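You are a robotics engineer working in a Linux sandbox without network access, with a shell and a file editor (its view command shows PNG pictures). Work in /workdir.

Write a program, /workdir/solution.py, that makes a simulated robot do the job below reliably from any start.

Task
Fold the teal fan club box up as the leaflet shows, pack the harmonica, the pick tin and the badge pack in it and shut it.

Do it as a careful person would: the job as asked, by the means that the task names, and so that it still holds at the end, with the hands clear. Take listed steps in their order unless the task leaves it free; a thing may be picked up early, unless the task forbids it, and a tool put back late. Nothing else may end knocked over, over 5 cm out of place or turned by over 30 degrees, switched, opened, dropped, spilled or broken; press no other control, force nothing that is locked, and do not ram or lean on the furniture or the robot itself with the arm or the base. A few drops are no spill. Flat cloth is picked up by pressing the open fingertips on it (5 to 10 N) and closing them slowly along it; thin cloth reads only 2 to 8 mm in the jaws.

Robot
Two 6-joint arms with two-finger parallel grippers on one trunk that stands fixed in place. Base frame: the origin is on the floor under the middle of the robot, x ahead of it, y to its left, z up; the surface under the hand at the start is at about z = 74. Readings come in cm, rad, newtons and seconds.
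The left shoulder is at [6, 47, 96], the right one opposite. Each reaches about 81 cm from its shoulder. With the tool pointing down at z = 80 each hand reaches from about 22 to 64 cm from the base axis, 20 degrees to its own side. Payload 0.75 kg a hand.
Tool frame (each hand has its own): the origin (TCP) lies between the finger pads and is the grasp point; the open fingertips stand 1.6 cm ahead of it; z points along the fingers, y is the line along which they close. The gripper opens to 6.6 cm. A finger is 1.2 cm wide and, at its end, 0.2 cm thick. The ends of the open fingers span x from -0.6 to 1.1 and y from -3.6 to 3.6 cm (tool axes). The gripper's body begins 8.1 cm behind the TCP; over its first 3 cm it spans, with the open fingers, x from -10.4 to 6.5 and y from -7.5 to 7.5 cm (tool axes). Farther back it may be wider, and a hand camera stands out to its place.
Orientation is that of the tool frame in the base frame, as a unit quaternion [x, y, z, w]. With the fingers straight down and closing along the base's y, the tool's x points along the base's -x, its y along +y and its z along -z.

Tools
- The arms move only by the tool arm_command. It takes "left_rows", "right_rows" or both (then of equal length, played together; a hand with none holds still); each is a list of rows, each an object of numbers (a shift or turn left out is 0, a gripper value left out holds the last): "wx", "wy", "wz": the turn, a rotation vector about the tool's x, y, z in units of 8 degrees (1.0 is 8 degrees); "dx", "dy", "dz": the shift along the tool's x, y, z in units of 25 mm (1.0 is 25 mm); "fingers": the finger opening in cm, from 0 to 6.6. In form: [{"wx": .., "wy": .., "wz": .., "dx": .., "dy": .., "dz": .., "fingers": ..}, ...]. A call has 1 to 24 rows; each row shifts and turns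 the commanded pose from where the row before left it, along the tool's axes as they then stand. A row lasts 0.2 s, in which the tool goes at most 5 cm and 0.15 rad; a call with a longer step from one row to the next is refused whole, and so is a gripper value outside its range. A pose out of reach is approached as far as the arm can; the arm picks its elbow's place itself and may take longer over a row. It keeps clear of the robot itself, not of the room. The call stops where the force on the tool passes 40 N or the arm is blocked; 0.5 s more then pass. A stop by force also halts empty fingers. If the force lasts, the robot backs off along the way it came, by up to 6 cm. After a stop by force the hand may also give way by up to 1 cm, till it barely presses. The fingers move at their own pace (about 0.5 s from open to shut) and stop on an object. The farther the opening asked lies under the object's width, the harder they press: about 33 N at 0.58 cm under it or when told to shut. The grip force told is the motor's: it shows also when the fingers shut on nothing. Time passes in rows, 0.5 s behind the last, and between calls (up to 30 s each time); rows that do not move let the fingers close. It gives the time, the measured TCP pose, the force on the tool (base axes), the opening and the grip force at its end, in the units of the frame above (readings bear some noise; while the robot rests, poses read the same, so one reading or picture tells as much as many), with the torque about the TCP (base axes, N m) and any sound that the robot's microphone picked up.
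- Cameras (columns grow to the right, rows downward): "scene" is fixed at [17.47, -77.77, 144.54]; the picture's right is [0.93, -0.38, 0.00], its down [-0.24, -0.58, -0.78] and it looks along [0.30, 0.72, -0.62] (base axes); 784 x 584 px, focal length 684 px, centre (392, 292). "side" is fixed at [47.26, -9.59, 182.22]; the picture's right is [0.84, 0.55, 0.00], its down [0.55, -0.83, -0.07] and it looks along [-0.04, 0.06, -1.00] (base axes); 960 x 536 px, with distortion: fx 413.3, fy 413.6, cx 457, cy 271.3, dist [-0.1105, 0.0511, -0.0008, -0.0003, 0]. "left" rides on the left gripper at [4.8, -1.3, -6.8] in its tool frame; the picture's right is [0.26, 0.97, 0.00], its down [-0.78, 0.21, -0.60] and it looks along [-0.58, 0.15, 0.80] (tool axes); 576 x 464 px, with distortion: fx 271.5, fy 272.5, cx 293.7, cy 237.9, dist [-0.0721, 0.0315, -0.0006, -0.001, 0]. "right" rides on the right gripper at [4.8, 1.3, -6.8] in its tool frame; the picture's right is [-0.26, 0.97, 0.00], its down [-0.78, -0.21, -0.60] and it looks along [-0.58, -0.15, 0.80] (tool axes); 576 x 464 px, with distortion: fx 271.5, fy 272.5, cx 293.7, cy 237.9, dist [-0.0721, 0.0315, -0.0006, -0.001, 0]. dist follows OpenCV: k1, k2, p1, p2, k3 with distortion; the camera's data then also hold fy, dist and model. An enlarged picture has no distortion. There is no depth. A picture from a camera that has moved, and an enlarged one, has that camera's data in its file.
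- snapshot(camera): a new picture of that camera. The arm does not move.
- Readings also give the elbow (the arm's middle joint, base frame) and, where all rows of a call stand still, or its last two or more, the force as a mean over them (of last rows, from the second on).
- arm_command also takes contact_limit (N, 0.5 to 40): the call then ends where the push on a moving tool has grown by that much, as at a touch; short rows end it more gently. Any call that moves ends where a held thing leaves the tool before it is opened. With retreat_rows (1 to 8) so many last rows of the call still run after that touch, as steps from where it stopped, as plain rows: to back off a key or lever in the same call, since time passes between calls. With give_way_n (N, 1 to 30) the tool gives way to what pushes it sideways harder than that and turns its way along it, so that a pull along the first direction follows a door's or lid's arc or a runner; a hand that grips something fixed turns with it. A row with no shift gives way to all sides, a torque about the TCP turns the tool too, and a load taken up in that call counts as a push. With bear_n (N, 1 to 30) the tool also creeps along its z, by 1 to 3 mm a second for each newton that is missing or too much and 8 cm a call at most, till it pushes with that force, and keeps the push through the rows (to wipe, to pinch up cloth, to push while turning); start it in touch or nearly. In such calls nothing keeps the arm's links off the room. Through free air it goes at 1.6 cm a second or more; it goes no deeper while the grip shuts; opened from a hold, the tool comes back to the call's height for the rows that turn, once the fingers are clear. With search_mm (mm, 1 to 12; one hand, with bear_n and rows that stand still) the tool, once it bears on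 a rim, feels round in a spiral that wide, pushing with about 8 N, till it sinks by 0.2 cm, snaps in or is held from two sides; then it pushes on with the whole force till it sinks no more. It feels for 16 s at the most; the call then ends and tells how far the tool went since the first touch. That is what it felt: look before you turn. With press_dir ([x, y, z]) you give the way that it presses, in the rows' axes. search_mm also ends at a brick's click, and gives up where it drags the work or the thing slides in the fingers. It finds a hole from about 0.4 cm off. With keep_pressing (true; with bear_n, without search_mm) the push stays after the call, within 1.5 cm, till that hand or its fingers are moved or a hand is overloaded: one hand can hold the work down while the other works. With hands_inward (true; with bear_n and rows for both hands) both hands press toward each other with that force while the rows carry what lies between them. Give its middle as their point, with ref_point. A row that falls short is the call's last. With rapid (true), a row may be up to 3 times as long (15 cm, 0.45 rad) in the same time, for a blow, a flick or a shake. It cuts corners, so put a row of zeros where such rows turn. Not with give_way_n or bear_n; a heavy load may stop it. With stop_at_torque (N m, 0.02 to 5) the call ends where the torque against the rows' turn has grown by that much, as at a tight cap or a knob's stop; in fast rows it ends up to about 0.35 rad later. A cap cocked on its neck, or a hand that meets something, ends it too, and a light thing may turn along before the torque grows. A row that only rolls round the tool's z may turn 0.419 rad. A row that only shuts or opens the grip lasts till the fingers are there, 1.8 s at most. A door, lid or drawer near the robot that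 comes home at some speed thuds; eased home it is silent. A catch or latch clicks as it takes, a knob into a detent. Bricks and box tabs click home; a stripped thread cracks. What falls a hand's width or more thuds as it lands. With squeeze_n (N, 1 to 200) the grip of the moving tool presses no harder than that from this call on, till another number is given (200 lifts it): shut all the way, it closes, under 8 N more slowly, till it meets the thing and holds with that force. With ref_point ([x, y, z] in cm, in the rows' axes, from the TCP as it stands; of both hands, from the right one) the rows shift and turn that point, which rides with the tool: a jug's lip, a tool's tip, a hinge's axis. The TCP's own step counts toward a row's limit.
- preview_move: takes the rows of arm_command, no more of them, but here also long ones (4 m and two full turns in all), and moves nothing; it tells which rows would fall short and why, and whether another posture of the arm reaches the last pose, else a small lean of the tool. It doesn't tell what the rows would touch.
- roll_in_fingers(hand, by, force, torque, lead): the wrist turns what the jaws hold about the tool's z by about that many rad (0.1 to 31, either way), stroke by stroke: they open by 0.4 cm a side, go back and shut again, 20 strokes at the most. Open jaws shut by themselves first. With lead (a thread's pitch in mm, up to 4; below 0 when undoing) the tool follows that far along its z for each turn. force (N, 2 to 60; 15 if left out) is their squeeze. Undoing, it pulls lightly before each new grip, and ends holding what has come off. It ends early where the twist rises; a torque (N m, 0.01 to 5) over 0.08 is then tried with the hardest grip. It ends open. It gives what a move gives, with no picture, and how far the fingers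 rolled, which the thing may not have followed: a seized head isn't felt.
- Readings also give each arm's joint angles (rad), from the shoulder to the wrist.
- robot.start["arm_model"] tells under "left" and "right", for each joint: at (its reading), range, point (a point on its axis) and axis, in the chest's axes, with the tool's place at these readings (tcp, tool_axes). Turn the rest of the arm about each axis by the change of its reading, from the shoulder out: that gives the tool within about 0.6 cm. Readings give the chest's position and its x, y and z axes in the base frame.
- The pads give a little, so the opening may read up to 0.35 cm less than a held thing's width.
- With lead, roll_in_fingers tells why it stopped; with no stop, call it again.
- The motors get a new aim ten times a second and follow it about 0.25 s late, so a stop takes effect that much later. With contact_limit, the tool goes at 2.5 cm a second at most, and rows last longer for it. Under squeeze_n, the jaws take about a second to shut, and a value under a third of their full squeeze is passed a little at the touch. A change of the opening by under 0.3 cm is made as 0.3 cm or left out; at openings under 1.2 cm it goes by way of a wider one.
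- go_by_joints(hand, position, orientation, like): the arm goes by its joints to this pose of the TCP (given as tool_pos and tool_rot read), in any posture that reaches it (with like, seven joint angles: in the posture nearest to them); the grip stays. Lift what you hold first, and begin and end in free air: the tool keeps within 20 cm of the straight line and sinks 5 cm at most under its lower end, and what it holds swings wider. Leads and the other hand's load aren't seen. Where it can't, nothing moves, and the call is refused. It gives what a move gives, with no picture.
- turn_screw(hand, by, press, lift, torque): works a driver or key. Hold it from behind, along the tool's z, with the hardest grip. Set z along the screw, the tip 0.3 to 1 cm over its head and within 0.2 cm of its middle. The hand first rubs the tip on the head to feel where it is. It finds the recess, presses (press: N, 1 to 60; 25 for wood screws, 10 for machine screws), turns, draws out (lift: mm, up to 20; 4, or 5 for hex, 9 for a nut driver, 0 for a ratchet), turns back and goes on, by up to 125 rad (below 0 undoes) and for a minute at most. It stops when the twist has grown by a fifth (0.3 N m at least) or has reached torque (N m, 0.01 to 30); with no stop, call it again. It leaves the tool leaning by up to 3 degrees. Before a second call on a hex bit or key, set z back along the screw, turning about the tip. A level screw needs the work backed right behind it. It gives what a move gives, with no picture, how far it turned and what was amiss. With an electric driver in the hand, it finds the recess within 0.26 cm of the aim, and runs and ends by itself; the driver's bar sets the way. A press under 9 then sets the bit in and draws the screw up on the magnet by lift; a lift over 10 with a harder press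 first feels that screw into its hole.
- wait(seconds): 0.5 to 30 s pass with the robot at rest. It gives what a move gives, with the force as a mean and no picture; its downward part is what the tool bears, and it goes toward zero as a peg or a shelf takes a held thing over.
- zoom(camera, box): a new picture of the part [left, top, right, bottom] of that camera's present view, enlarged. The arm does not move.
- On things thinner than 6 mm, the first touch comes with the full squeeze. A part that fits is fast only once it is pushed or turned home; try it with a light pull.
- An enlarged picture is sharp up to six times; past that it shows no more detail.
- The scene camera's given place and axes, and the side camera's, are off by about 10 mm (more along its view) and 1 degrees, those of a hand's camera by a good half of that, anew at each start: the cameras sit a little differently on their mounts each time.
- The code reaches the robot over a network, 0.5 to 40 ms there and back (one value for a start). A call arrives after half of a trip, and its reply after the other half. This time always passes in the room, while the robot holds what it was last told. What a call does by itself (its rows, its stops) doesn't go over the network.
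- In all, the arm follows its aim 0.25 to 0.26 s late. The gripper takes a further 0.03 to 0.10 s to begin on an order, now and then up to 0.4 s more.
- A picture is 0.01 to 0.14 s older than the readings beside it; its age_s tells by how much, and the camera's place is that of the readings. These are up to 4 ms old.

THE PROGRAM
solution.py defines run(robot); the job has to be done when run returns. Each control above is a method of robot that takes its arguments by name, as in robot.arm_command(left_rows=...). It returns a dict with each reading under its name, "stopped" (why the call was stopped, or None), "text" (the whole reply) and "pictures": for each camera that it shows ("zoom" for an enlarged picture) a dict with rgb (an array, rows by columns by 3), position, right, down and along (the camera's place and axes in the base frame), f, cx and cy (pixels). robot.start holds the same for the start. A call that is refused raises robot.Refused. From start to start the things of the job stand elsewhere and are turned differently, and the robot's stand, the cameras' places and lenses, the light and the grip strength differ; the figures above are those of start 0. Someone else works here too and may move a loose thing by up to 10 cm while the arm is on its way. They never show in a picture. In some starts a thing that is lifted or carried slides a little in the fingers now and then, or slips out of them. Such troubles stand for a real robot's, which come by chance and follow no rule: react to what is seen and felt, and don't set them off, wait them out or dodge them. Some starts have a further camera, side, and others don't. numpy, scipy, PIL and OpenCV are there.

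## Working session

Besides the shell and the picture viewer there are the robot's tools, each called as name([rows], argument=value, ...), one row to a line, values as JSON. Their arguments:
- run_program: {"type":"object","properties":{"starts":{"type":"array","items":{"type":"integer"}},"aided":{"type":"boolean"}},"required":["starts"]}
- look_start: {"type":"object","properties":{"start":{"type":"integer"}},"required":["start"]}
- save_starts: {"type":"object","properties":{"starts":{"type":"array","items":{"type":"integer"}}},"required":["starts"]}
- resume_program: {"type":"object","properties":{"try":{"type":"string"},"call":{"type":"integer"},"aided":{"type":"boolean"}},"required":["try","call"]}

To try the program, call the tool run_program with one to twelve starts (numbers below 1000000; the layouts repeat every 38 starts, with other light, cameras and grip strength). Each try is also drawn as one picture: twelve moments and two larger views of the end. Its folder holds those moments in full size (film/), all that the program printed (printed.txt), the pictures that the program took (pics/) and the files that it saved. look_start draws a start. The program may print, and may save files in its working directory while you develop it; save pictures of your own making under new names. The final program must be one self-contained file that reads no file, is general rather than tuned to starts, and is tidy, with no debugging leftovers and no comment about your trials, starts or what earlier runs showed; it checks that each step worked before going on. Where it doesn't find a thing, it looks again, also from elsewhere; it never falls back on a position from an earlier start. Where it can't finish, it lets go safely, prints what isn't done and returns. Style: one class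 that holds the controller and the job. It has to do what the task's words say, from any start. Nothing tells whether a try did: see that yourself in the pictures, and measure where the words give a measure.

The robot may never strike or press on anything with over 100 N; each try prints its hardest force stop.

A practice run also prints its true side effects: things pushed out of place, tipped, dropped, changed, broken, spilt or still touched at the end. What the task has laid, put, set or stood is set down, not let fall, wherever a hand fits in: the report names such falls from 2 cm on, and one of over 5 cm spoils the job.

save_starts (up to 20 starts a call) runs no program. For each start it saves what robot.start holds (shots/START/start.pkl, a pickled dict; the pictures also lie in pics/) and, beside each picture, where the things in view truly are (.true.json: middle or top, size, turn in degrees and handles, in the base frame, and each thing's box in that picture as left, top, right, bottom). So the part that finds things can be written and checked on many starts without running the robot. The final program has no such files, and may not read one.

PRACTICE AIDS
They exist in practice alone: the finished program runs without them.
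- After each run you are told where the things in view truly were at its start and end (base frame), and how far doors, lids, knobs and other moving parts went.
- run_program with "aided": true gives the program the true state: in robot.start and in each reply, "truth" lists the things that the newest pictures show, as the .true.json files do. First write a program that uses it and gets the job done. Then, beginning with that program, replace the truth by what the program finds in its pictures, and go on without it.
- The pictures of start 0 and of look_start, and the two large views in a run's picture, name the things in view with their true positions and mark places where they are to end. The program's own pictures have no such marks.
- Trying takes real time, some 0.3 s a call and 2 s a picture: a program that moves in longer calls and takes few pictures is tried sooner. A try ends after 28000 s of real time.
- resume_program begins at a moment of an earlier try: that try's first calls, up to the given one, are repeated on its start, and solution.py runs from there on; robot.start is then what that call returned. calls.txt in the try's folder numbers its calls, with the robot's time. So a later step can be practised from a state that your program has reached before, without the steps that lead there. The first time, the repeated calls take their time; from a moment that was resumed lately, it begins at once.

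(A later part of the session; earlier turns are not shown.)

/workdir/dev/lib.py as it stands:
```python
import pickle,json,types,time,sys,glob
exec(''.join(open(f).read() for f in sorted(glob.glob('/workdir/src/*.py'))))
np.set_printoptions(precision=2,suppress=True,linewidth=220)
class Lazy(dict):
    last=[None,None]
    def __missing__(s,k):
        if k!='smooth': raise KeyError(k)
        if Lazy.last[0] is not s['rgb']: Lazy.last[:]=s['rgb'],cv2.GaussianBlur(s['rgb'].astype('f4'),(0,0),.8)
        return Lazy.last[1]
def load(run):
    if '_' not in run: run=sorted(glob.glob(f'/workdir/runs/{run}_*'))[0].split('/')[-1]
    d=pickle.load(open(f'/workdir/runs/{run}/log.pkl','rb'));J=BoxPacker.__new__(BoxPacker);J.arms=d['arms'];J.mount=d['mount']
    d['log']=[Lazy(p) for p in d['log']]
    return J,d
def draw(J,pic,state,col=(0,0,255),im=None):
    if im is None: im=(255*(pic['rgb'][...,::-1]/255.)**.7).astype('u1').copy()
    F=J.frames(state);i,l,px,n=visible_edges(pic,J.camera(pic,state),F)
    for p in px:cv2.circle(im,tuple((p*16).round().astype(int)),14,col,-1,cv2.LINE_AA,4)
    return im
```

```bash
cd /workdir && cat dev/p.sh; cat dev/full.py | head -80; cat dev/inject_body.py; cat dev/plan72.py; W=220 dev/p.sh 072_121 | sed -n '/## 15/,$p' | head -150
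```

```text
#!/bin/bash
d=$(ls -d /workdir/runs/* | tail -1); [ -n "$1" ] && d=$(ls -d /workdir/runs/${1/_/_start}* | head -1); echo $d
grep -v '^$' $d/printed.txt | grep -v 'left the tool' | sed -E "s/np.float64//g; s/ front ear/FE/g; s/ back ear/BE/g; s/'//g; s/ +/ /g; s/\[ /[/g; s/; the commanded pose.*//; s/\(the readings.*//; s/([0-9])\.0([,)])/\1\2/g; s/([0-9])\. /\1 /g; s/ \{\}//; s/74\.[12], //; s/, /,/g" | cut -c1-${W:-200}
VERBOSE=(12,13,14,15)
def experiment(j): steps(j)
VERBOSE=(11,15)
def layout(j):
    b=j.robot.truth.get('box')
    return min(CENTRES,key=lambda s:np.linalg.norm(np.subtract(CENTRES[s],b['centre'][:2]))) if b else -1
def install(j):
    drop,skip=PLAN.get(layout(j),(None,False));print('layout',layout(j),drop,skip)
    st=dict(n=0,gift=None,dropped=False,skipped=False)
    fetch,move,tuck=j.fetch,j.move,j.tuck_flap
    def f(name):
        st.update(n=0,gift=name);fetch(name)
    def m(hand,poses,*a,**k):
        if hand=='left' and j.fetched_at is not None and drop and not st['dropped'] and st['gift']==drop[0]:
            st['n']+=1
            if st['n']==drop[1]:
                st['dropped']=True;here=j.tool(hand);goal=poses[0];s=drop[2]
                part=frame(turn(s*rotvec(goal[:3,:3]@here[:3,:3].T))@here[:3,:3],here[:3,3]+s*(goal[:3,3]-here[:3,3]))
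                move(hand,[part],2.0);j.grip('left',OPEN,4);j.grip('left',0,4);print('INJECTED drop',drop);j.note('hitch','left')
                if drop[3]: raise Hitch('the left hand was stopped')
        return move(hand,poses,*a,**k)
    def t():
        if skip and not st['skipped']:
            st['skipped']=True;print('INJECTED no tuck')
            j.move("left",[j.in_front(12.5,4),j.in_front(15,7)],1.0)
            j.move("right",[j.on_lid(90,a) for a in (72,76,81)],0.4,rest=1);j.note('lid 81')
            if skip==2:
                raise Hitch("injected")
            return
        tuck()
    j.fetch,j.move,j.tuck_flap=f,m,t
    return lambda:[j.__dict__.pop(k,None) for k in ('fetch','move','tuck_flap')]
def ck(s,name,old=Dev.checkpoint):
    kept={k:s.__dict__.pop(k) for k in ('fetch','move','tuck_flap') if k in s.__dict__};old(s,name);s.__dict__.update(kept)
Dev.checkpoint=ck
def att(s,title,*a,old=Dev.attempt):
    try: old(s,title,*a)
    except Trouble:
        if not title.startswith('pack'): raise
        print('GAVE UP',title);s.withdraw()
Dev.attempt=att
TODO=[]
def fuzz(s,tag,*a,old=Dev.note):
    old(s,tag,*a)
    for f in TODO:
        if f[0]==getattr(s,'step',0) and tag.startswith(f[1]):
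            f[2]-=1
            if f[2]==0: raise Hitch('INJECTED at '+tag)
Dev.note=fuzz
def experiment(j):
    TODO.extend(map(list,FUZZ.get(layout(j),[])));install(j);steps(j)
PLAN={0:(None,1),1:(None,2),2:(None,2),3:(None,1),4:(None,1),5:(None,2)}
FUZZ={6:[(1,'crimp',3),(4,'pushed',1),(6,'lifted',1),(11,'up',1)],7:[(1,'steered',1),(5,'pushed',2),(7,'over',1),(15,'swing',3)],
8:[(3,'rolled',2),(6,'up',1),(7,'roll (35',1),(15,'lid 67',1)],9:[(1,'slid',1),(7,'pinched',1),(9,'crimp',5),(15,'tucked',1)],
10:[(6,'pinched',1),(7,'press 12',1),(8,'rolled',2),(15,'lid 40',1)],11:[(4,'pushed',2),(7,'roll (11, 100',1),(11,'took',1),(15,'press 0',1)]}
## 15 shut the lid
 lid seen 967 (34.5,-10.5,-1,0) aim [0.02 -20.55 23.05] is [0.05 -20.63 22.93] F [-4 -2 -2.] w 6.59 0.0
 est [35.2 -10 -0.4]
 ridge 976 (34.5,-10.5,-1,0) aim [-0 8.3 5.3] is [-0.27 8.48 5.18] F [-1 5 22.] w 0.0 16.2
 swing 979 (34.5,-10.5,-1,0) aim [-0 -24.27 11.53] is [-0.03 -24.37 11.45] F [-1 -0 -0.] w 6.59 0.1
 swing 981 (34.5,-10.5,-1,0) {lid: 14.4} aim [-0 -17.8 16.89] is [-0.02 -17.95 16.87] F [-0 0 -4.] w 6.59 0.2
 swing 983 (34.5,-10.5,-1,0) {lid: 18.6} aim [-0 -11.38 18.83] is [-0.03 -11.48 18.72] F [-4 -2 -2.] w 6.59 0.0
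shut the lid: INJECTED at swing
 hitch 983 (34.5,-10.5,-1,0) aim [-0 -11.38 18.83] is [-0.03 -11.48 18.72] F [-4 -2 -2.] w 6.59 0.0
 recovered 998 (34.5,-10.1,-1,0) {lid: 8.9,nearBE: 84.1,harmonica: (34.1,-15.3,75.2,-1,0),pick tin: (31,-8.1,75.2,-90,0),badge pack: (37.7,-8.6,75.3,-91,0)} aim [0.03 -1.98 26.82] is [0.08 -2.02 26.83] F [3 4 0.] w 6.59 
 est [35.4 -9.6 -0.1] {back: (51,6),lid: (50,6),flap: (48,10),far: (93,1)}
 lid seen 1015 (34.5,-10.1,-1,0) {back: 30.9} aim [-5.37 -22.36 24.36] is [-5.36 -22.45 24.37] F [2 1 -0.] w 6.59 0.1
 est [35.4 -9.6 -0.1] {back: (51,6),lid: (50,6),flap: (48,10),near: (86,2),far: (93,2)}
 ridge 1024 (34.5,-10.1,-1,0) aim [-0 8.3 5.3] is [-0.1 8.21 5.19] F [-5 7 23.] w 0.0 16.0
 swing 1027 (34.5,-10.2,-1,0) {back: 1.6,lid: 24.9,flap: 95.8,nearBE: 82.3,far wing: 87.4} aim [0 -13 4.] is [0.45 -14.1 3.56] F [-6 -10 6.] w 6.59 0.1
 swing 1029 (34.9,-4.2,-2,0) {top: 92.4,inner: 86.8,back: 10.8,lid: 11.6,farBE: 83.9,harmonica: (34.4,-9.6,75.2,-1,0),pick tin: (31.5,-2.8,75.2,-91,0),badge pack: (38.2,-3.1,75.3,-92,0)} aim [0 -9.3 4 ] is [0.11 -9.35 3.
 swing 1031 (34.9,-4.2,-2,0) {back: 14.5} aim [0 -9.3 5.4] is [0.1 -9.27 5.35] F [-0 -0 -4.] w 6.59 0.0
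 swing 1033 (34.9,-4,-2,0) {back: 23.8,lid: 17.2,flap: 77.9,harmonica: (34.4,-9.3,75.2,-1,0)} aim [0 -7.29 6.49] is [0.04 -7.43 6.36] F [-5 -5 1.] w 6.59 0.1
 swing 1035 (34.9,-3.9,-2,0) {back: 31.8,lid: 20.8,nearBE: 84.1} aim [0 -1.77 10.8 ] is [0.02 -1.97 10.48] F [-4 -5 0.] w 6.59 0.1
 lid 40 1035 (34.9,-3.9,-2,0) aim [0 -1.77 10.8 ] is [0.02 -1.97 10.48] F [-4 -5 0.] w 6.59 0.1
 lid 67 1038 (34.8,-2,-2,0) {back: 30.1,lid: 18.1,harmonica: (34.4,-7.3,75.2,-1,0),pick tin: (31.4,-0.7,75.2,-91,0),badge pack: (38.1,-1,75.3,-92,0)} aim [-0 -0.46 8.72] is [0.1 -0.73 8.6 ] F [-4 -5 1.] w 6.59 0.0
 tucked 1041 (34.8,-2,-1,0) aim [0 6.65 6.86] is [-0.06 6.49 6.76] F [-5 5 2.] w 0.0 15.7
 lid 80 1043 (34.8,-1.9,-2,0) {back: 26.0} aim [-0 0.17 6.75] is [0.24 -0.09 6.69] F [-3 -6 4.] w 6.59 0.1
 lid 81 1046 (34.8,-1.9,-2,0) aim [-0 0.2 6.61] is [0.24 -0.04 6.59] F [-4 -6 3.] w 6.59 0.1
 press 0 1048 (34.8,-1.9,-2,0) {back: 10,lid: 8.5,nearBE: 82.3} aim [-0 0.34 5.28] is [-0.15 0.87 5.51] F [-0 -0 2.] w 6.59 0.0
 shut 1054 (34.8,-1.9,-2,0) {flap: 67.9} aim [-0.25 0.82 25.32] is [-0.49 0.66 25.48] F [1 1 -4.] w 6.59 0.1
 shut? False lid 89.0 4.0 out 1.390 1056 (34.8,-1.9,-2,0) aim [-5.94 -0.01 27.32] is [-5.95 0.05 27.24] F [-4 -6 -3.] w 6.59 0.1
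shut the lid: the lid does not stay shut
 hitch 1056 (34.8,-1.9,-2,0) aim [-5.94 -0.01 27.32] is [-5.95 0.05 27.24] F [-4 -6 -3.] w 6.59 0.1
 recovered 1066 (34.8,-1.9,-2,0) aim [-0.02 -2.02 26.82] is [-0.05 -1.95 26.61] F [-5 -8 -2.] w 6.59 0.0
 est [35.6 -1.5 -0.8] {back: (51,6),lid: (50,6),flap: (48,10),far: (93,1)}
 lid seen 1090 (34.8,-1.9,-2,0) aim [-5.48 -30.53 24.29] is [-5.44 -30.51 24.33] F [-0 0 -0.] w 6.59 0.1
 est [35.6 -1.5 -0.8] {back: (51,6),lid: (50,6),flap: (48,10)}
 ridge 1096 (34.8,-1.9,-2,0) aim [-0 8.3 5.3] is [0 8.4 5.17] F [-0 2 19.] w 0.0 16.6
 swing 1099 (34.8,-1.9,-2,0) {back: 7.9,lid: 10.6} aim [0 -13 4.] is [0.12 -13.52 3.73] F [-6 -7 3.] w 6.59 0.0
 swing 1101 (34.8,-1.9,-1,0) {back: 3.8} aim [0 -9.3 4 ] is [-0.05 -9.45 3.97] F [-4 -4 2.] w 6.59 0.1
 swing 1103 (34.8,-1.9,-1,0) aim [0 -9.3 5.4] is [-0 -9.44 5.31] F [-2 -1 -4.] w 6.59 0.1
 swing 1105 (34.8,-1.9,-1,0) aim [0 -7.29 6.49] is [-0.04 -7.38 6.33] F [-4 -5 1.] w 6.59 0.1
 swing 1107 (34.8,-1.9,-1,0) aim [-0 -1.77 10.8 ] is [0.03 -2.01 10.59] F [-5 -6 -0.] w 6.59 0.0
 lid 40 1107 (34.8,-1.9,-1,0) aim [-0 -1.77 10.8 ] is [0.03 -2.01 10.59] F [-5 -6 -0.] w 6.59 0.0
 lid 67 1110 (34.8,-1.9,-1,0) aim [-0 -0.46 8.72] is [-0.11 -0.69 8.41] F [-4 -6 2.] w 6.59 0.1
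 tucked 1113 (34.8,-1.9,-1,0) aim [0 6.65 6.86] is [0.16 6.82 6.83] F [-5 4 3.] w 0.0 16.5
 lid 80 1115 (34.8,-1.9,-1,0) aim [-0 0.17 6.75] is [0.02 0.12 6.54] F [-5 -6 1.] w 6.59 0.0
 lid 81 1118 (34.8,-1.9,-1,0) aim [-0 0.2 6.61] is [0.06 0.26 6.52] F [-1 -3 1.] w 6.59 0.2
 press 0 1120 (34.8,-1.9,-1,0) aim [-0 0.34 5.28] is [-0.34 0.94 5.48] F [-1 -2 4.] w 6.59 0.1
 shut 1126 (34.8,-1.9,-1,0) aim [-0.38 0.93 25.4 ] is [-0.55 1.05 25.49] F [1 2 -2.] w 6.59 0.0
 shut? True lid 89.1 4.0 out 1.322 1128 (34.8,-1.9,-1,0) aim [-6.08 -6.61 27.32] is [-6.04 -6.66 27.36] F [5 8 2.] w 6.59 0.0
shut the lid: the lid does not stay shut
 hitch 1128 (34.8,-1.9,-1,0) aim [-6.08 -6.61 27.32] is [-6.04 -6.66 27.36] F [5 8 2.] w 6.59 0.0
 recovered 1138 (34.8,-1.9,-1,0) aim [0.02 -2 26.82] is [-0 -1.87 26.96] F [0 -0 3.] w 6.59 0.1
 est [35.8 -1.5 -0.6] {back: (51,6),lid: (50,6),flap: (48,10),far: (94,1)}
 lid seen 1162 (34.8,-1.9,-1,0) aim [-5.71 -30.64 24.29] is [-5.66 -30.69 24.35] F [-1 1 -0.] w 6.59 0.1
 est [35.7 -1.5 -0.6] {back: (51,6),lid: (50,6),flap: (48,10),far: (93,1)}
 ridge 1171 (34.8,-1.9,-1,0) aim [-0 8.3 5.3] is [-0.33 8.39 5.17] F [-3 4 22.] w 0.0 14.8
 swing 1174 (34.9,-2,-1,0) {lid: 8.9} aim [0 -13 4.] is [0.07 -13.38 3.74] F [-4 -5 3.] w 6.59 0.0
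 swing 1176 (34.9,-2,-1,0) {nearBE: 84.2} aim [0 -9.3 4 ] is [0.04 -9.44 3.87] F [-4 -4 2.] w 6.59 0.1
 swing 1178 (34.9,-2,-1,0) {nearBE: 82.3} aim [0 -9.3 5.4] is [0.12 -9.22 5.42] F [1 1 -4.] w 6.59 0.1
 swing 1180 (34.9,-2,-1,0) aim [0 -7.29 6.49] is [-0.02 -7.26 6.25] F [-4 -5 1.] w 6.59 0.0
 swing 1182 (34.9,-2,-1,0) aim [-0 -1.77 10.8 ] is [-0.05 -1.76 10.7 ] F [-5 -6 0.] w 6.59 0.0
 lid 40 1182 (34.9,-2,-1,0) aim [-0 -1.77 10.8 ] is [-0.05 -1.76 10.7 ] F [-5 -6 0.] w 6.59 0.0
 lid 67 1185 (34.9,-2,-1,0) aim [-0 -0.46 8.72] is [-0.02 -0.58 8.59] F [-5 -6 1.] w 6.59 0.0
 tucked 1188 (34.9,-2,-1,0) aim [0 6.65 6.86] is [-0.09 6.7 6.57] F [-4 3 2.] w 0.0 14.4
 lid 80 1190 (34.9,-2,-1,0) aim [-0 0.17 6.75] is [-0.07 0.16 6.55] F [-4 -6 2.] w 6.59 0.0
 lid 81 1193 (34.9,-2,-1,0) aim [-0 0.2 6.61] is [-0.02 0.22 6.5 ] F [-4 -6 1.] w 6.59 0.1
 press 0 1195 (34.9,-2,-1,0) aim [-0 0.34 5.28] is [-0.49 0.76 5.36] F [-3 -4 2.] w 6.59 0.0
 shut 1201 (34.9,-2,-1,0) aim [-0.46 0.84 25.31] is [-0.62 0.92 25.27] F [2 3 -1.] w 6.59 0.0
 shut? True lid 89.1 4.0 out 1.321 1203 (34.9,-2,-1,0) aim [-6.09 -6.57 27.32] is [-6.11 -6.54 27.09] F [5 6 2.] w 6.59 0.0
shut the lid: the lid does not stay shut
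 hitch 1203 (34.9,-2,-1,0) aim [-6.09 -6.57 27.32] is [-6.11 -6.54 27.09] F [5 6 2.] w 6.59 0.0
 recovered 1213 (34.9,-2,-1,0) aim [0.01 -1.98 26.82] is [-0.06 -1.9 26.51] F [1 1 2.] w 6.59 0.0
 est [35.7 -1.5 -0.6] {back: (51,6),lid: (50,6),flap: (48,10),far: (93,1)}
 lid seen 1237 (34.9,-2,-1,0) aim [-5.32 -30.41 24.45] is [-5.32 -30.4 24.49] F [0 0 -0.] w 6.59 0.0
 est [35.6 -1.5 -0.6] {back: (51,6),lid: (50,6),flap: (48,10)}
 ridge 1245 (34.9,-2,-1,0) aim [-0 8.3 5.3] is [-0.18 8.49 5.14] F [-4 3 21.] w 0.0 16.5
 swing 1248 (34.9,-2,-1,0) aim [0 -13 4.] is [-0.01 -13.35 3.75] F [-3 -4 2.] w 6.59 0.0
 swing 1250 (34.9,-2,-1,0) {nearBE: 86.1,farBE: 85.8} aim [0 -9.3 4 ] is [-0.1 -9.4 3.85] F [-4 -4 2.] w 6.59 0.0
 swing 1252 (34.9,-2,-1,0) {nearBE: 82.3} aim [0 -9.3 5.4] is [-0.13 -9.3 5.3 ] F [0 0 -4.] w 6.59 0.1
 swing 1254 (34.9,-2,-1,0) aim [0 -7.29 6.49] is [0.07 -7.33 6.42] F [-3 -5 2.] w 6.59 0.1
 swing 1256 (34.9,-2,-1,0) aim [-0 -1.77 10.8 ] is [-0.1 -1.89 10.61] F [-5 -6 -0.] w 6.59 0.0
 lid 40 1256 (34.9,-2,-1,0) aim [-0 -1.77 10.8 ] is [-0.1 -1.89 10.61] F [-5 -6 -0.] w 6.59 0.0
 lid 67 1259 (34.9,-2,-1,0) aim [-0 -0.46 8.72] is [-0.21 -0.52 8.56] F [-4 -6 0.] w 6.59 0.0
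 tucked 1262 (34.9,-2,-1,0) aim [0 6.65 6.86] is [-0.19 6.73 6.74] F [-3 3 1.] w 0.0 16.6
 lid 80 1264 (34.9,-2,-1,0) aim [-0 0.17 6.75] is [-0.14 0.09 6.65] F [-3 -6 2.] w 6.59 0.1
 lid 81 1267 (34.9,-2,-1,0) aim [-0 0.2 6.61] is [-0.11 0.17 6.58] F [-5 -6 2.] w 6.59 0.1
 press 0 1269 (34.9,-2,-1,0) aim [-0 0.34 5.28] is [-0.5 0.63 5.18] F [-4 -5 2.] w 6.59 0.1
 shut 1275 (34.9,-2,-1,0) aim [-0.44 0.75 25.17] is [-0.41 0.76 25.31] F [0 1 -2.] w 6.59 0.1
 shut? True lid 89.0 4.0 out 1.319 1277 (34.9,-2,-1,0) aim [-6.12 -6.54 27.32] is [-6 -6.66 27.3 ] F [6 8 2.] w 6.59 0.1
shut the lid: the lid does not stay shut
 hitch 1277 (34.9,-2,-1,0) aim [-6.12 -6.54 27.32] is [-6 -6.66 27.3 ] F [6 8 2.] w 6.59 0.1
Not done
```

```bash
cd /workdir && W=230 dev/p.sh 072_120 | sed -n '/## 11/,$p' | head -60; ls runs/072_start120; cat dev/show.py | head -40
```

```text
## 11 raise the back wall
 steered 740 (35.1,-9.7,0,0) aim [-12.72 0.51 2.35] is [-12.87 0.64 2.4 ] F [3 7 -1.] w 0.19 31.4
 took 764 (35.1,-9.8,0,0) {flap: 61.0} aim [-2 -30.78 1.74] is [-2.29 -30.71 1.61] F [-0 -1 1.] w 0.22 14.7
 up 767 (35.2,-9.8,0,0) {top: 86.3,inner: 92.8,back: 78.2,lid: 21,flap: 27,nearBE: 88.8,farBE: 88.7} aim [-2 -5.97 22.67] is [-2.19 -6.01 22.44] F [-6 -10 -5.] w 0.22 14.3
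raise the back wall: INJECTED at up
 hitch 767 (35.2,-9.8,0,0) aim [-2 -5.97 22.67] is [-2.19 -6.01 22.44] F [-6 -10 -5.] w 0.22 14.3
 NOTE call 768 left hand out of reach,approached as far as the arm can: row 5 (row 5: the arm would meet the other arm; short by 0.7 cm and 0.0 rad)
 NOTE call 773 left hand out of reach,approached as far as the arm can: row 2 (row 2: the arm would meet the other arm; short by 0.9 cm and 0.0 rad)
 NOTE call 781 left hand out of reach,approached as far as the arm can: row 2 (row 2: the arm would meet the other arm; short by 2.0 cm and 0.0 rad)
raise the back wall: a pose was out of reach
 hitch 782 (35.2,0.5,0,0) {back: 22.9,lid: 8.6,nearBE: 85,farBE: 81.0} aim [-5.86 -10.16 27.32] is [-6.06 -9.86 27.11] F [-4 -4 -2.] w 6.6 0.0
 NOTE call 783 left hand out of reach,approached as far as the arm can: row 1 (row 1: the arm would meet the other arm; short by 1.9 cm and 0.017 rad)
raise the back wall: a pose was out of reach
 hitch 784 (35.2,0.5,0,0) aim [-5.86 -10.16 27.32] is [-6.02 -9.87 27.11] F [-2 -3 -1.] w 6.6 0.1
 NOTE call 785 left hand out of reach,approached as far as the arm can: row 1 (row 1: the arm would meet the other arm; short by 0.4 cm and 0.0 rad)
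 NOTE call 788 left hand out of reach,approached as far as the arm can: row 1 (row 1: the arm would meet the other arm; short by 2.3 cm and 0.017 rad)
raise the back wall: a pose was out of reach
 hitch 789 (35.2,0.5,0,0) aim [-6 -9.85 27.12] is [-6 -9.84 27.1 ] F [2 2 2.] w 6.6 0.1
 NOTE call 790 left hand out of reach,approached as far as the arm can: row 1 (row 1: the arm would meet the other arm; short by 1.8 cm and 0.017 rad)
raise the back wall: a pose was out of reach
 hitch 791 (35.2,0.5,0,0) aim [-6 -9.85 27.12] is [-6 -9.84 27.1 ] F [2 2 1.] w 6.6 0.0
Not done
 NOTE call 792 left hand out of reach,approached as far as the arm can: row 1 (row 1: the arm would meet the other arm; short by 0.9 cm and 0.017 rad)
 NOTE call 795 left hand out of reach,approached as far as the arm can: row 1 (row 1: the arm would meet the other arm; short by 2.3 cm and 0.017 rad)
Traceback (most recent call last):
 File "solution.py",line 1922,in run
 try: experiment(j)
 ~~~~~~~~~~^^^
 File "solution.py",line 2009,in experiment
 TODO.extend(map(list,FUZZ.get(layout(j),[])));install(j);steps(j)
 ~~~~~^^^
 File "solution.py",line 1953,in steps
 print(##,k,P[k][0]); j.step = k; j.attempt(*P[k]); j.checkpoint(fs{k+1})
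 ~~~~~~~~~^^^^^^^
 File "solution.py",line 1995,in att
 try: old(s,title,*a)
 ~~~^^^^^^^^^^^^
 File "solution.py",line 1842,in attempt
 raise Trouble
<run_path>.Trouble
During handling of the above exception,another exception occurred:
Traceback (most recent call last):
 File "solution.py",line 1923,in run
 except Trouble: print(Not done); j.withdraw()
 ~~~~~~~~~~^^
 File "solution.py",line 1797,in withdraw
 self.park(hand)
 ~~~~~~~~~^^^^^^
 File "solution.py",line 947,in park
 self.move(hand,[high,home])
 ~~~~~~~~~^^^^^^^^^^^^^^^^^^^^
 File "solution.py",line 1979,in m
 return move(hand,poses,*a,**k)
 File "solution.py",line 631,in move
 if self.play({hand: rows + [{"dx": 0}] * rest},**options):
 ~~~~~~~~~^^^^^^^^^^^^^^^^^^^^^^^^^^^^^^^^^^^^^^^^^^^^^^
calls.txt
ck_s1.pkl
ck_s10.pkl
ck_s11.pkl
ck_s2.pkl
ck_s3.pkl
ck_s4.pkl
ck_s5.pkl
ck_s6.pkl
ck_s7.pkl
ck_s8.pkl
ck_s9.pkl
ck_straight.pkl
film
film.png
pics
printed.txt
solution.py
import sys;sys.path.insert(0,'/workdir/dev')
from lib import *
# show.py RUN calls... [RUN calls...] : logged pictures (scene ones cropped round the box), suffix d draws the estimate
ims=[]
for a in sys.argv[1:]:
    if '_' in a: J,d=load(a if 'start' in a else a.replace('_','_start'));r=a;continue
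    p=min(d['log'],key=lambda p:abs(p['call']-int(a.rstrip('dt'))))
    s=p.get('after',p['state']).copy()
    if a.endswith('t'):
        for k in CREASES:
            if k in p['truth']: s[3+CREASES.index(k)]=p['truth'][k]['now']
    im=draw(J,p,s) if a[-1] in 'dt' else (255*(p['rgb'][...,::-1]/255.)**.7).astype('u1')
    if p['camera'] in('scene','side'):
        c=project(p,J.camera(p,p['state']),carry(J.box(p['state']),[[0,0,4]]))[0];h=100 if p['camera']=='scene' else 70
        im=cv2.warpAffine(im,np.array([[232/h,0,288-232/h*c[0]],[0,232/h,232-232/h*c[1]]]),(576,464),flags=cv2.INTER_CUBIC)
    im=cv2.resize(im,(576,464));cv2.putText(im,f"{r} {p['call']} {p['camera']} {p.get('n','')}",(4,16),0,.6,(0,255,255),1);ims.append(im)
n=2 if len(ims)<5 else 3
while len(ims)%n:ims.append(ims[0]*0)
W=np.vstack([np.hstack(ims[i:i+n]) for i in range(0,len(ims),n)])
cv2.imwrite('/tmp/a.png',W if n==2 else cv2.resize(W,None,fx=.8,fy=.8,interpolation=cv2.INTER_AREA))
```

```bash
cd /workdir && for s in 114 115 116 119 123 124 125; do W=250 dev/p.sh 072_$s | sed -n '/## 11/,/## 12/p' | grep -v '^ est' | head -12; done
```

```text
## 11 raise the back wall
 steered 663 (35.1,-10,-1,0) aim [-13.53 0.06 2.35] is [-13.59 0.16 2.46] F [4 6 0.] w 0.19 33.7
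 took 688 (35.2,-10.2,0,0) {flap: 59.9} aim [-2 -30.78 1.74] is [-2.2 -30.79 1.57] F [1 1 3.] w 0.22 14.4
 up 691 (35.2,-10.2,0,0) {top: 85.5,inner: 93.7,back: 70.7,flap: 25.9,nearBE: 88.1,farBE: 88.1} aim [-2 -5.97 22.67] is [-2.19 -5.91 22.26] F [-7 -8 -1.] w 0.22 14.4
 lifted 693 (35.2,-10.2,0,0) aim [-2 -5.97 22.67] is [-2.16 -5.88 22.28] F [-4 -5 0.] w 0.22 15.0
 lowered 695 (35.3,-10.2,0,0) {lid: 18.2,flap: 64,nearBE: 84.8,farBE: 84.8} aim [-2 -20.22 18.7 ] is [-1.97 -20.39 18.52] F [5 4 0.] w 0.22 14.5
 let go 698 (35.3,-10.2,0,0) {back: 31,flap: 58.9,nearBE: 83.3,farBE: 83.3} aim [-1.95 -17.29 23.65] is [-2 -17.15 23.56] F [-5 -4 -2.] w 4.96 0.0
 left off 701 (35.2,-10.2,0,0) aim [-1.95 -17.29 23.65] is [-1.99 -17.1 23.6 ] F [-4 -4 -1.] w 4.96 0.2
 back 705 (35.2,-10.2,0,0) {lid: 11.3} aim [-0.07 -20.26 23.67] is [0.04 -20.3 23.8 ] F [5 2 2.] w 6.56 0.0
== checkpoint s12 call 705 t 1259.4
## 12 pack the harmonica
## 11 raise the back wall
 steered 598 (34.8,-10.1,0,0) aim [-14.28 0.3 2.35] is [-14.29 0.3 2.29] F [2 2 -4.] w 0.17 32.5
 took 619 (34.9,-10.1,0,0) aim [-2 -30.76 1.75] is [-1.88 -30.91 1.79] F [4 -3 0.] w 0.23 14.1
 up 622 (34.9,-10.2,0,0) {top: 90.3,inner: 88.8,back: 73.9,flap: 27.2,nearBE: 88.4,farBE: 88.4} aim [-2 -5.97 22.67] is [-1.92 -6.09 22.54] F [-4 -8 -2.] w 0.23 14.1
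 lifted 624 (34.9,-10.2,0,0) aim [-2 -5.97 22.67] is [-1.89 -6.01 22.59] F [-2 -5 -0.] w 0.23 14.4
 lowered 626 (34.9,-10.2,0,0) {lid: 16,flap: 63.8,nearBE: 85.5,farBE: 85.5} aim [-2 -20.22 18.7 ] is [-1.87 -20.26 18.81] F [4 3 2.] w 0.23 14.4
 let go 629 (34.9,-10.2,0,0) {back: 31.8,flap: 59.9,nearBE: 84,farBE: 84.0} aim [-1.87 -17.22 23.92] is [-1.9 -17.13 23.87] F [-4 -6 -1.] w 4.96 0.1
 left off 632 (34.9,-10.2,0,0) aim [-1.87 -17.22 23.92] is [-1.88 -17.09 23.9 ] F [-3 -4 -1.] w 4.96 0.1
 back 636 (34.9,-10.2,0,0) {lid: 9.1} aim [-0.01 -20.22 23.65] is [0.05 -20.27 23.8 ] F [5 2 2.] w 6.55 0.2
== checkpoint s12 call 636 t 1168.2
## 12 pack the harmonica
## 11 raise the back wall
 steered 704 (34.4,-10.1,-1,0) aim [-12.9 -0.16 2.35] is [-12.86 -0.2 2.39] F [3 6 -0.] w 0.18 31.7
 took 728 (34.4,-10.3,-1,0) {flap: 60.8} aim [-2 -30.81 1.73] is [-1.69 -31.08 1.75] F [-2 -1 -0.] w 0.21 18.7
 up 731 (34.3,-10.6,-2,0) {top: 79.1,inner: 99.9,back: 67.3,flap: 23.7,nearBE: 87.6,farBE: 87.9} aim [-2 -5.97 22.67] is [-1.88 -6.09 22.25] F [-7 -9 -3.] w 0.23 13.4
 lifted 733 (34.3,-10.6,-2,0) aim [-2 -5.97 22.67] is [-1.84 -6.02 22.26] F [-4 -5 -2.] w 0.23 12.8
 lowered 735 (34.3,-10.6,-2,0) {lid: 27.1,flap: 60.5,nearBE: 83.3,farBE: 84.5} aim [-2 -20.22 18.7 ] is [-2.13 -20.31 18.7 ] F [4 4 1.] w 0.22 13.3
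 let go 738 (34.3,-10.6,-2,0) {back: 29.7,flap: 56.5} aim [-2.13 -17.24 23.86] is [-2.07 -17.28 23.59] F [-3 -5 -2.] w 5.01 0.0
 left off 741 (34.3,-10.6,-2,0) aim [-2.13 -17.24 23.86] is [-2.04 -17.24 23.63] F [-3 -3 -2.] w 5.01 0.1
 back 745 (34.3,-10.6,-2,0) {lid: 17.2} aim [0.57 -20 23.68] is [0.57 -20.09 23.82] F [5 3 1.] w 6.6 0.0
== checkpoint s12 call 745 t 1335.4
## 12 pack the harmonica
## 11 raise the back wall
 steered 754 (35.2,-9.7,1,0) aim [-12.66 0.06 2.35] is [-12.61 0.08 2.39] F [4 6 -1.] w 0.19 33.1
 took 776 (35.3,-9.9,1,0) aim [-2 -30.75 1.76] is [-2.19 -30.85 1.69] F [-1 -2 2.] w 0.21 17.7
 up 779 (35.3,-9.9,1,0) {top: 84,inner: 95.1,back: 74.2,flap: 25.5,nearBE: 88.3,farBE: 88.3} aim [-2 -5.97 22.67] is [-2.11 -5.91 22.32] F [-6 -10 -3.] w 0.21 17.2
 lifted 781 (35.3,-10,1,0) aim [-2 -5.97 22.67] is [-2.07 -5.82 22.36] F [-4 -6 -2.] w 0.21 17.6
 lowered 783 (35.3,-10,1,0) {lid: 18,flap: 62.2,nearBE: 84.9,farBE: 84.9} aim [-2 -20.22 18.7 ] is [-2.09 -20.21 18.74] F [3 4 2.] w 0.21 17.5
 let go 786 (35.3,-10,1,0) {back: 32.7,flap: 58.4} aim [-1.96 -17.22 23.84] is [-2.01 -17.3 23.83] F [-3 -5 -2.] w 5.0 0.1
 left off 789 (35.3,-9.9,1,0) aim [-1.96 -17.22 23.84] is [-1.95 -17.18 23.84] F [-4 -4 -0.] w 5.0 0.0
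 back 793 (35.3,-9.9,1,0) {lid: 11.9} aim [-0.02 -20.15 23.63] is [0.13 -20.18 23.82] F [5 4 2.] w 6.59 0.1
== checkpoint s12 call 793 t 1392.1
## 12 pack the harmonica
## 11 raise the back wall
 steered 835 (34.8,-10.3,0,0) aim [-11.13 -0.57 2.35] is [-11.1 -0.51 2.4 ] F [2 5 0.] w 0.18 29.0
 took 858 (34.9,-10.4,0,0) {flap: 61.3} aim [-2 -30.75 1.76] is [-2.06 -30.74 1.83] F [2 -0 0.] w 0.23 14.0
 up 861 (34.8,-10.6,-1,0) {top: 77.9,inner: 101.1,back: 76,lid: 24,flap: 25.5,nearBE: 88.4,farBE: 88.4} aim [-2 -5.97 22.67] is [-2.17 -5.93 22.56] F [-6 -9 -6.] w 0.23 14.3
 lifted 863 (34.9,-10.6,-1,0) aim [-2 -5.97 22.67] is [-2.14 -5.89 22.56] F [-3 -6 -4.] w 0.23 13.8
 lowered 865 (34.9,-10.6,-1,0) {back: 37.7,lid: 20.7,flap: 61.8,nearBE: 84.1,farBE: 84.2} aim [-2 -20.22 18.7 ] is [-2.2 -20.23 18.69] F [3 5 1.] w 0.23 14.1
 let go 868 (34.9,-10.6,-1,0) {back: 34.4,lid: 16.2,flap: 58.6} aim [-2.07 -17.35 23.88] is [-1.95 -17.35 23.99] F [-4 -4 -2.] w 5.04 0.0
 left off 871 (34.8,-10.6,-1,0) aim [-2.07 -17.35 23.88] is [-1.93 -17.31 24.04] F [-2 -5 -1.] w 5.04 0.0
 back 875 (34.8,-10.6,-1,0) aim [0.04 -20.22 23.64] is [0.01 -20.21 23.65] F [5 3 0.] w 6.6 0.2
== checkpoint s12 call 875 t 1510.2
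## 12 pack the harmonica
## 11 raise the back wall
 steered 947 (35.2,-9.5,1,0) aim [-13.54 0.04 2.35] is [-13.45 0.16 2.4 ] F [3 3 -4.] w 0.18 31.6
 took 970 (35.3,-9.6,1,0) {flap: 61.3} aim [-2 -30.75 1.76] is [-2.02 -30.8 1.79] F [2 1 -1.] w 0.22 14.3
 up 973 (35.3,-9.6,1,0) {top: 90.2,inner: 89,back: 78.9,lid: 20.4,flap: 26.9,nearBE: 88.8,farBE: 88.8} aim [-2 -5.97 22.67] is [-2.12 -5.91 22.54] F [-6 -9 -3.] w 0.22 13.8
 lifted 975 (35.3,-9.7,1,0) aim [-2 -5.97 22.67] is [-2.09 -5.87 22.53] F [-4 -5 -2.] w 0.22 13.8
 lowered 977 (35.3,-9.7,1,0) {back: 44.1,lid: 12.3,flap: 63.6,nearBE: 85.8,farBE: 85.8} aim [-2 -20.22 18.7 ] is [-2 -20.37 18.78] F [6 5 -0.] w 0.22 13.5
 let go 980 (35.3,-9.7,1,0) {back: 34.6,lid: 9,flap: 60.2} aim [-2.02 -17.31 23.95] is [-2.01 -17.27 23.92] F [-4 -4 -0.] w 5.03 0.2
 left off 983 (35.3,-9.6,1,0) aim [-2.02 -17.31 23.95] is [-1.99 -17.23 23.95] F [-4 -3 -1.] w 5.03 0.1
 back 987 (35.3,-9.6,1,0) aim [-0.02 -20.23 23.64] is [0.02 -20.21 23.64] F [6 3 1.] w 6.59 0.1
== checkpoint s12 call 987 t 1735.7
## 12 pack the harmonica
## 11 raise the back wall
 steered 749 (35.1,-9.1,74.3,1,0) aim [-13.16 2.06 2.35] is [-13.12 2.11 2.31] F [1 1 -2.] w 0.2 29.3
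 took 769 (35.1,-9.2,2,0) {flap: 63.6} aim [-2 -30.68 1.79] is [-2.07 -30.78 1.85] F [5 -1 0.] w 0.22 13.8
raise the back wall: INJECTED at took
 hitch 769 (35.1,-9.2,2,0) aim [-2 -30.68 1.79] is [-2.07 -30.78 1.85] F [5 -1 0.] w 0.22 13.8
 recovered 784 (35,-9.1,2,0) aim [0.09 -1.99 11.6 ] is [0.18 -2.04 11.56] F [1 1 2.] w 6.61 0.1
 took 800 (35.2,-9.4,2,0) aim [-2 -30.68 1.79] is [-2.16 -30.84 1.85] F [3 -2 1.] w 0.22 14.6
 up 803 (35.2,-9.4,2,0) {top: 88.7,inner: 90.5,back: 78.7,lid: 20.4,flap: 27.6,nearBE: 88.7,farBE: 88.7} aim [-2 -5.97 22.67] is [-2.04 -6.02 22.69] F [-6 -10 -3.] w 0.22 13.9
 lifted 805 (35.3,-9.5,2,0) aim [-2 -5.97 22.67] is [-2 -5.96 22.69] F [-4 -6 -2.] w 0.22 14.5
 lowered 807 (35.3,-9.5,2,0) {back: 43.1,lid: 13.9,flap: 64,nearBE: 85.5,farBE: 85.5} aim [-2 -20.22 18.7 ] is [-1.93 -20.33 18.86] F [5 4 1.] w 0.22 14.1
 let go 810 (35.3,-9.5,2,0) {back: 34.9,lid: 9.2,flap: 61.8} aim [-2.01 -17.24 23.98] is [-1.91 -17.32 24.29] F [-4 -5 -2.] w 5.04 0.1
 left off 813 (35.3,-9.4,2,0) aim [-2.01 -17.24 23.98] is [-1.89 -17.28 24.33] F [-3 -4 -1.] w 5.04 0.1
```

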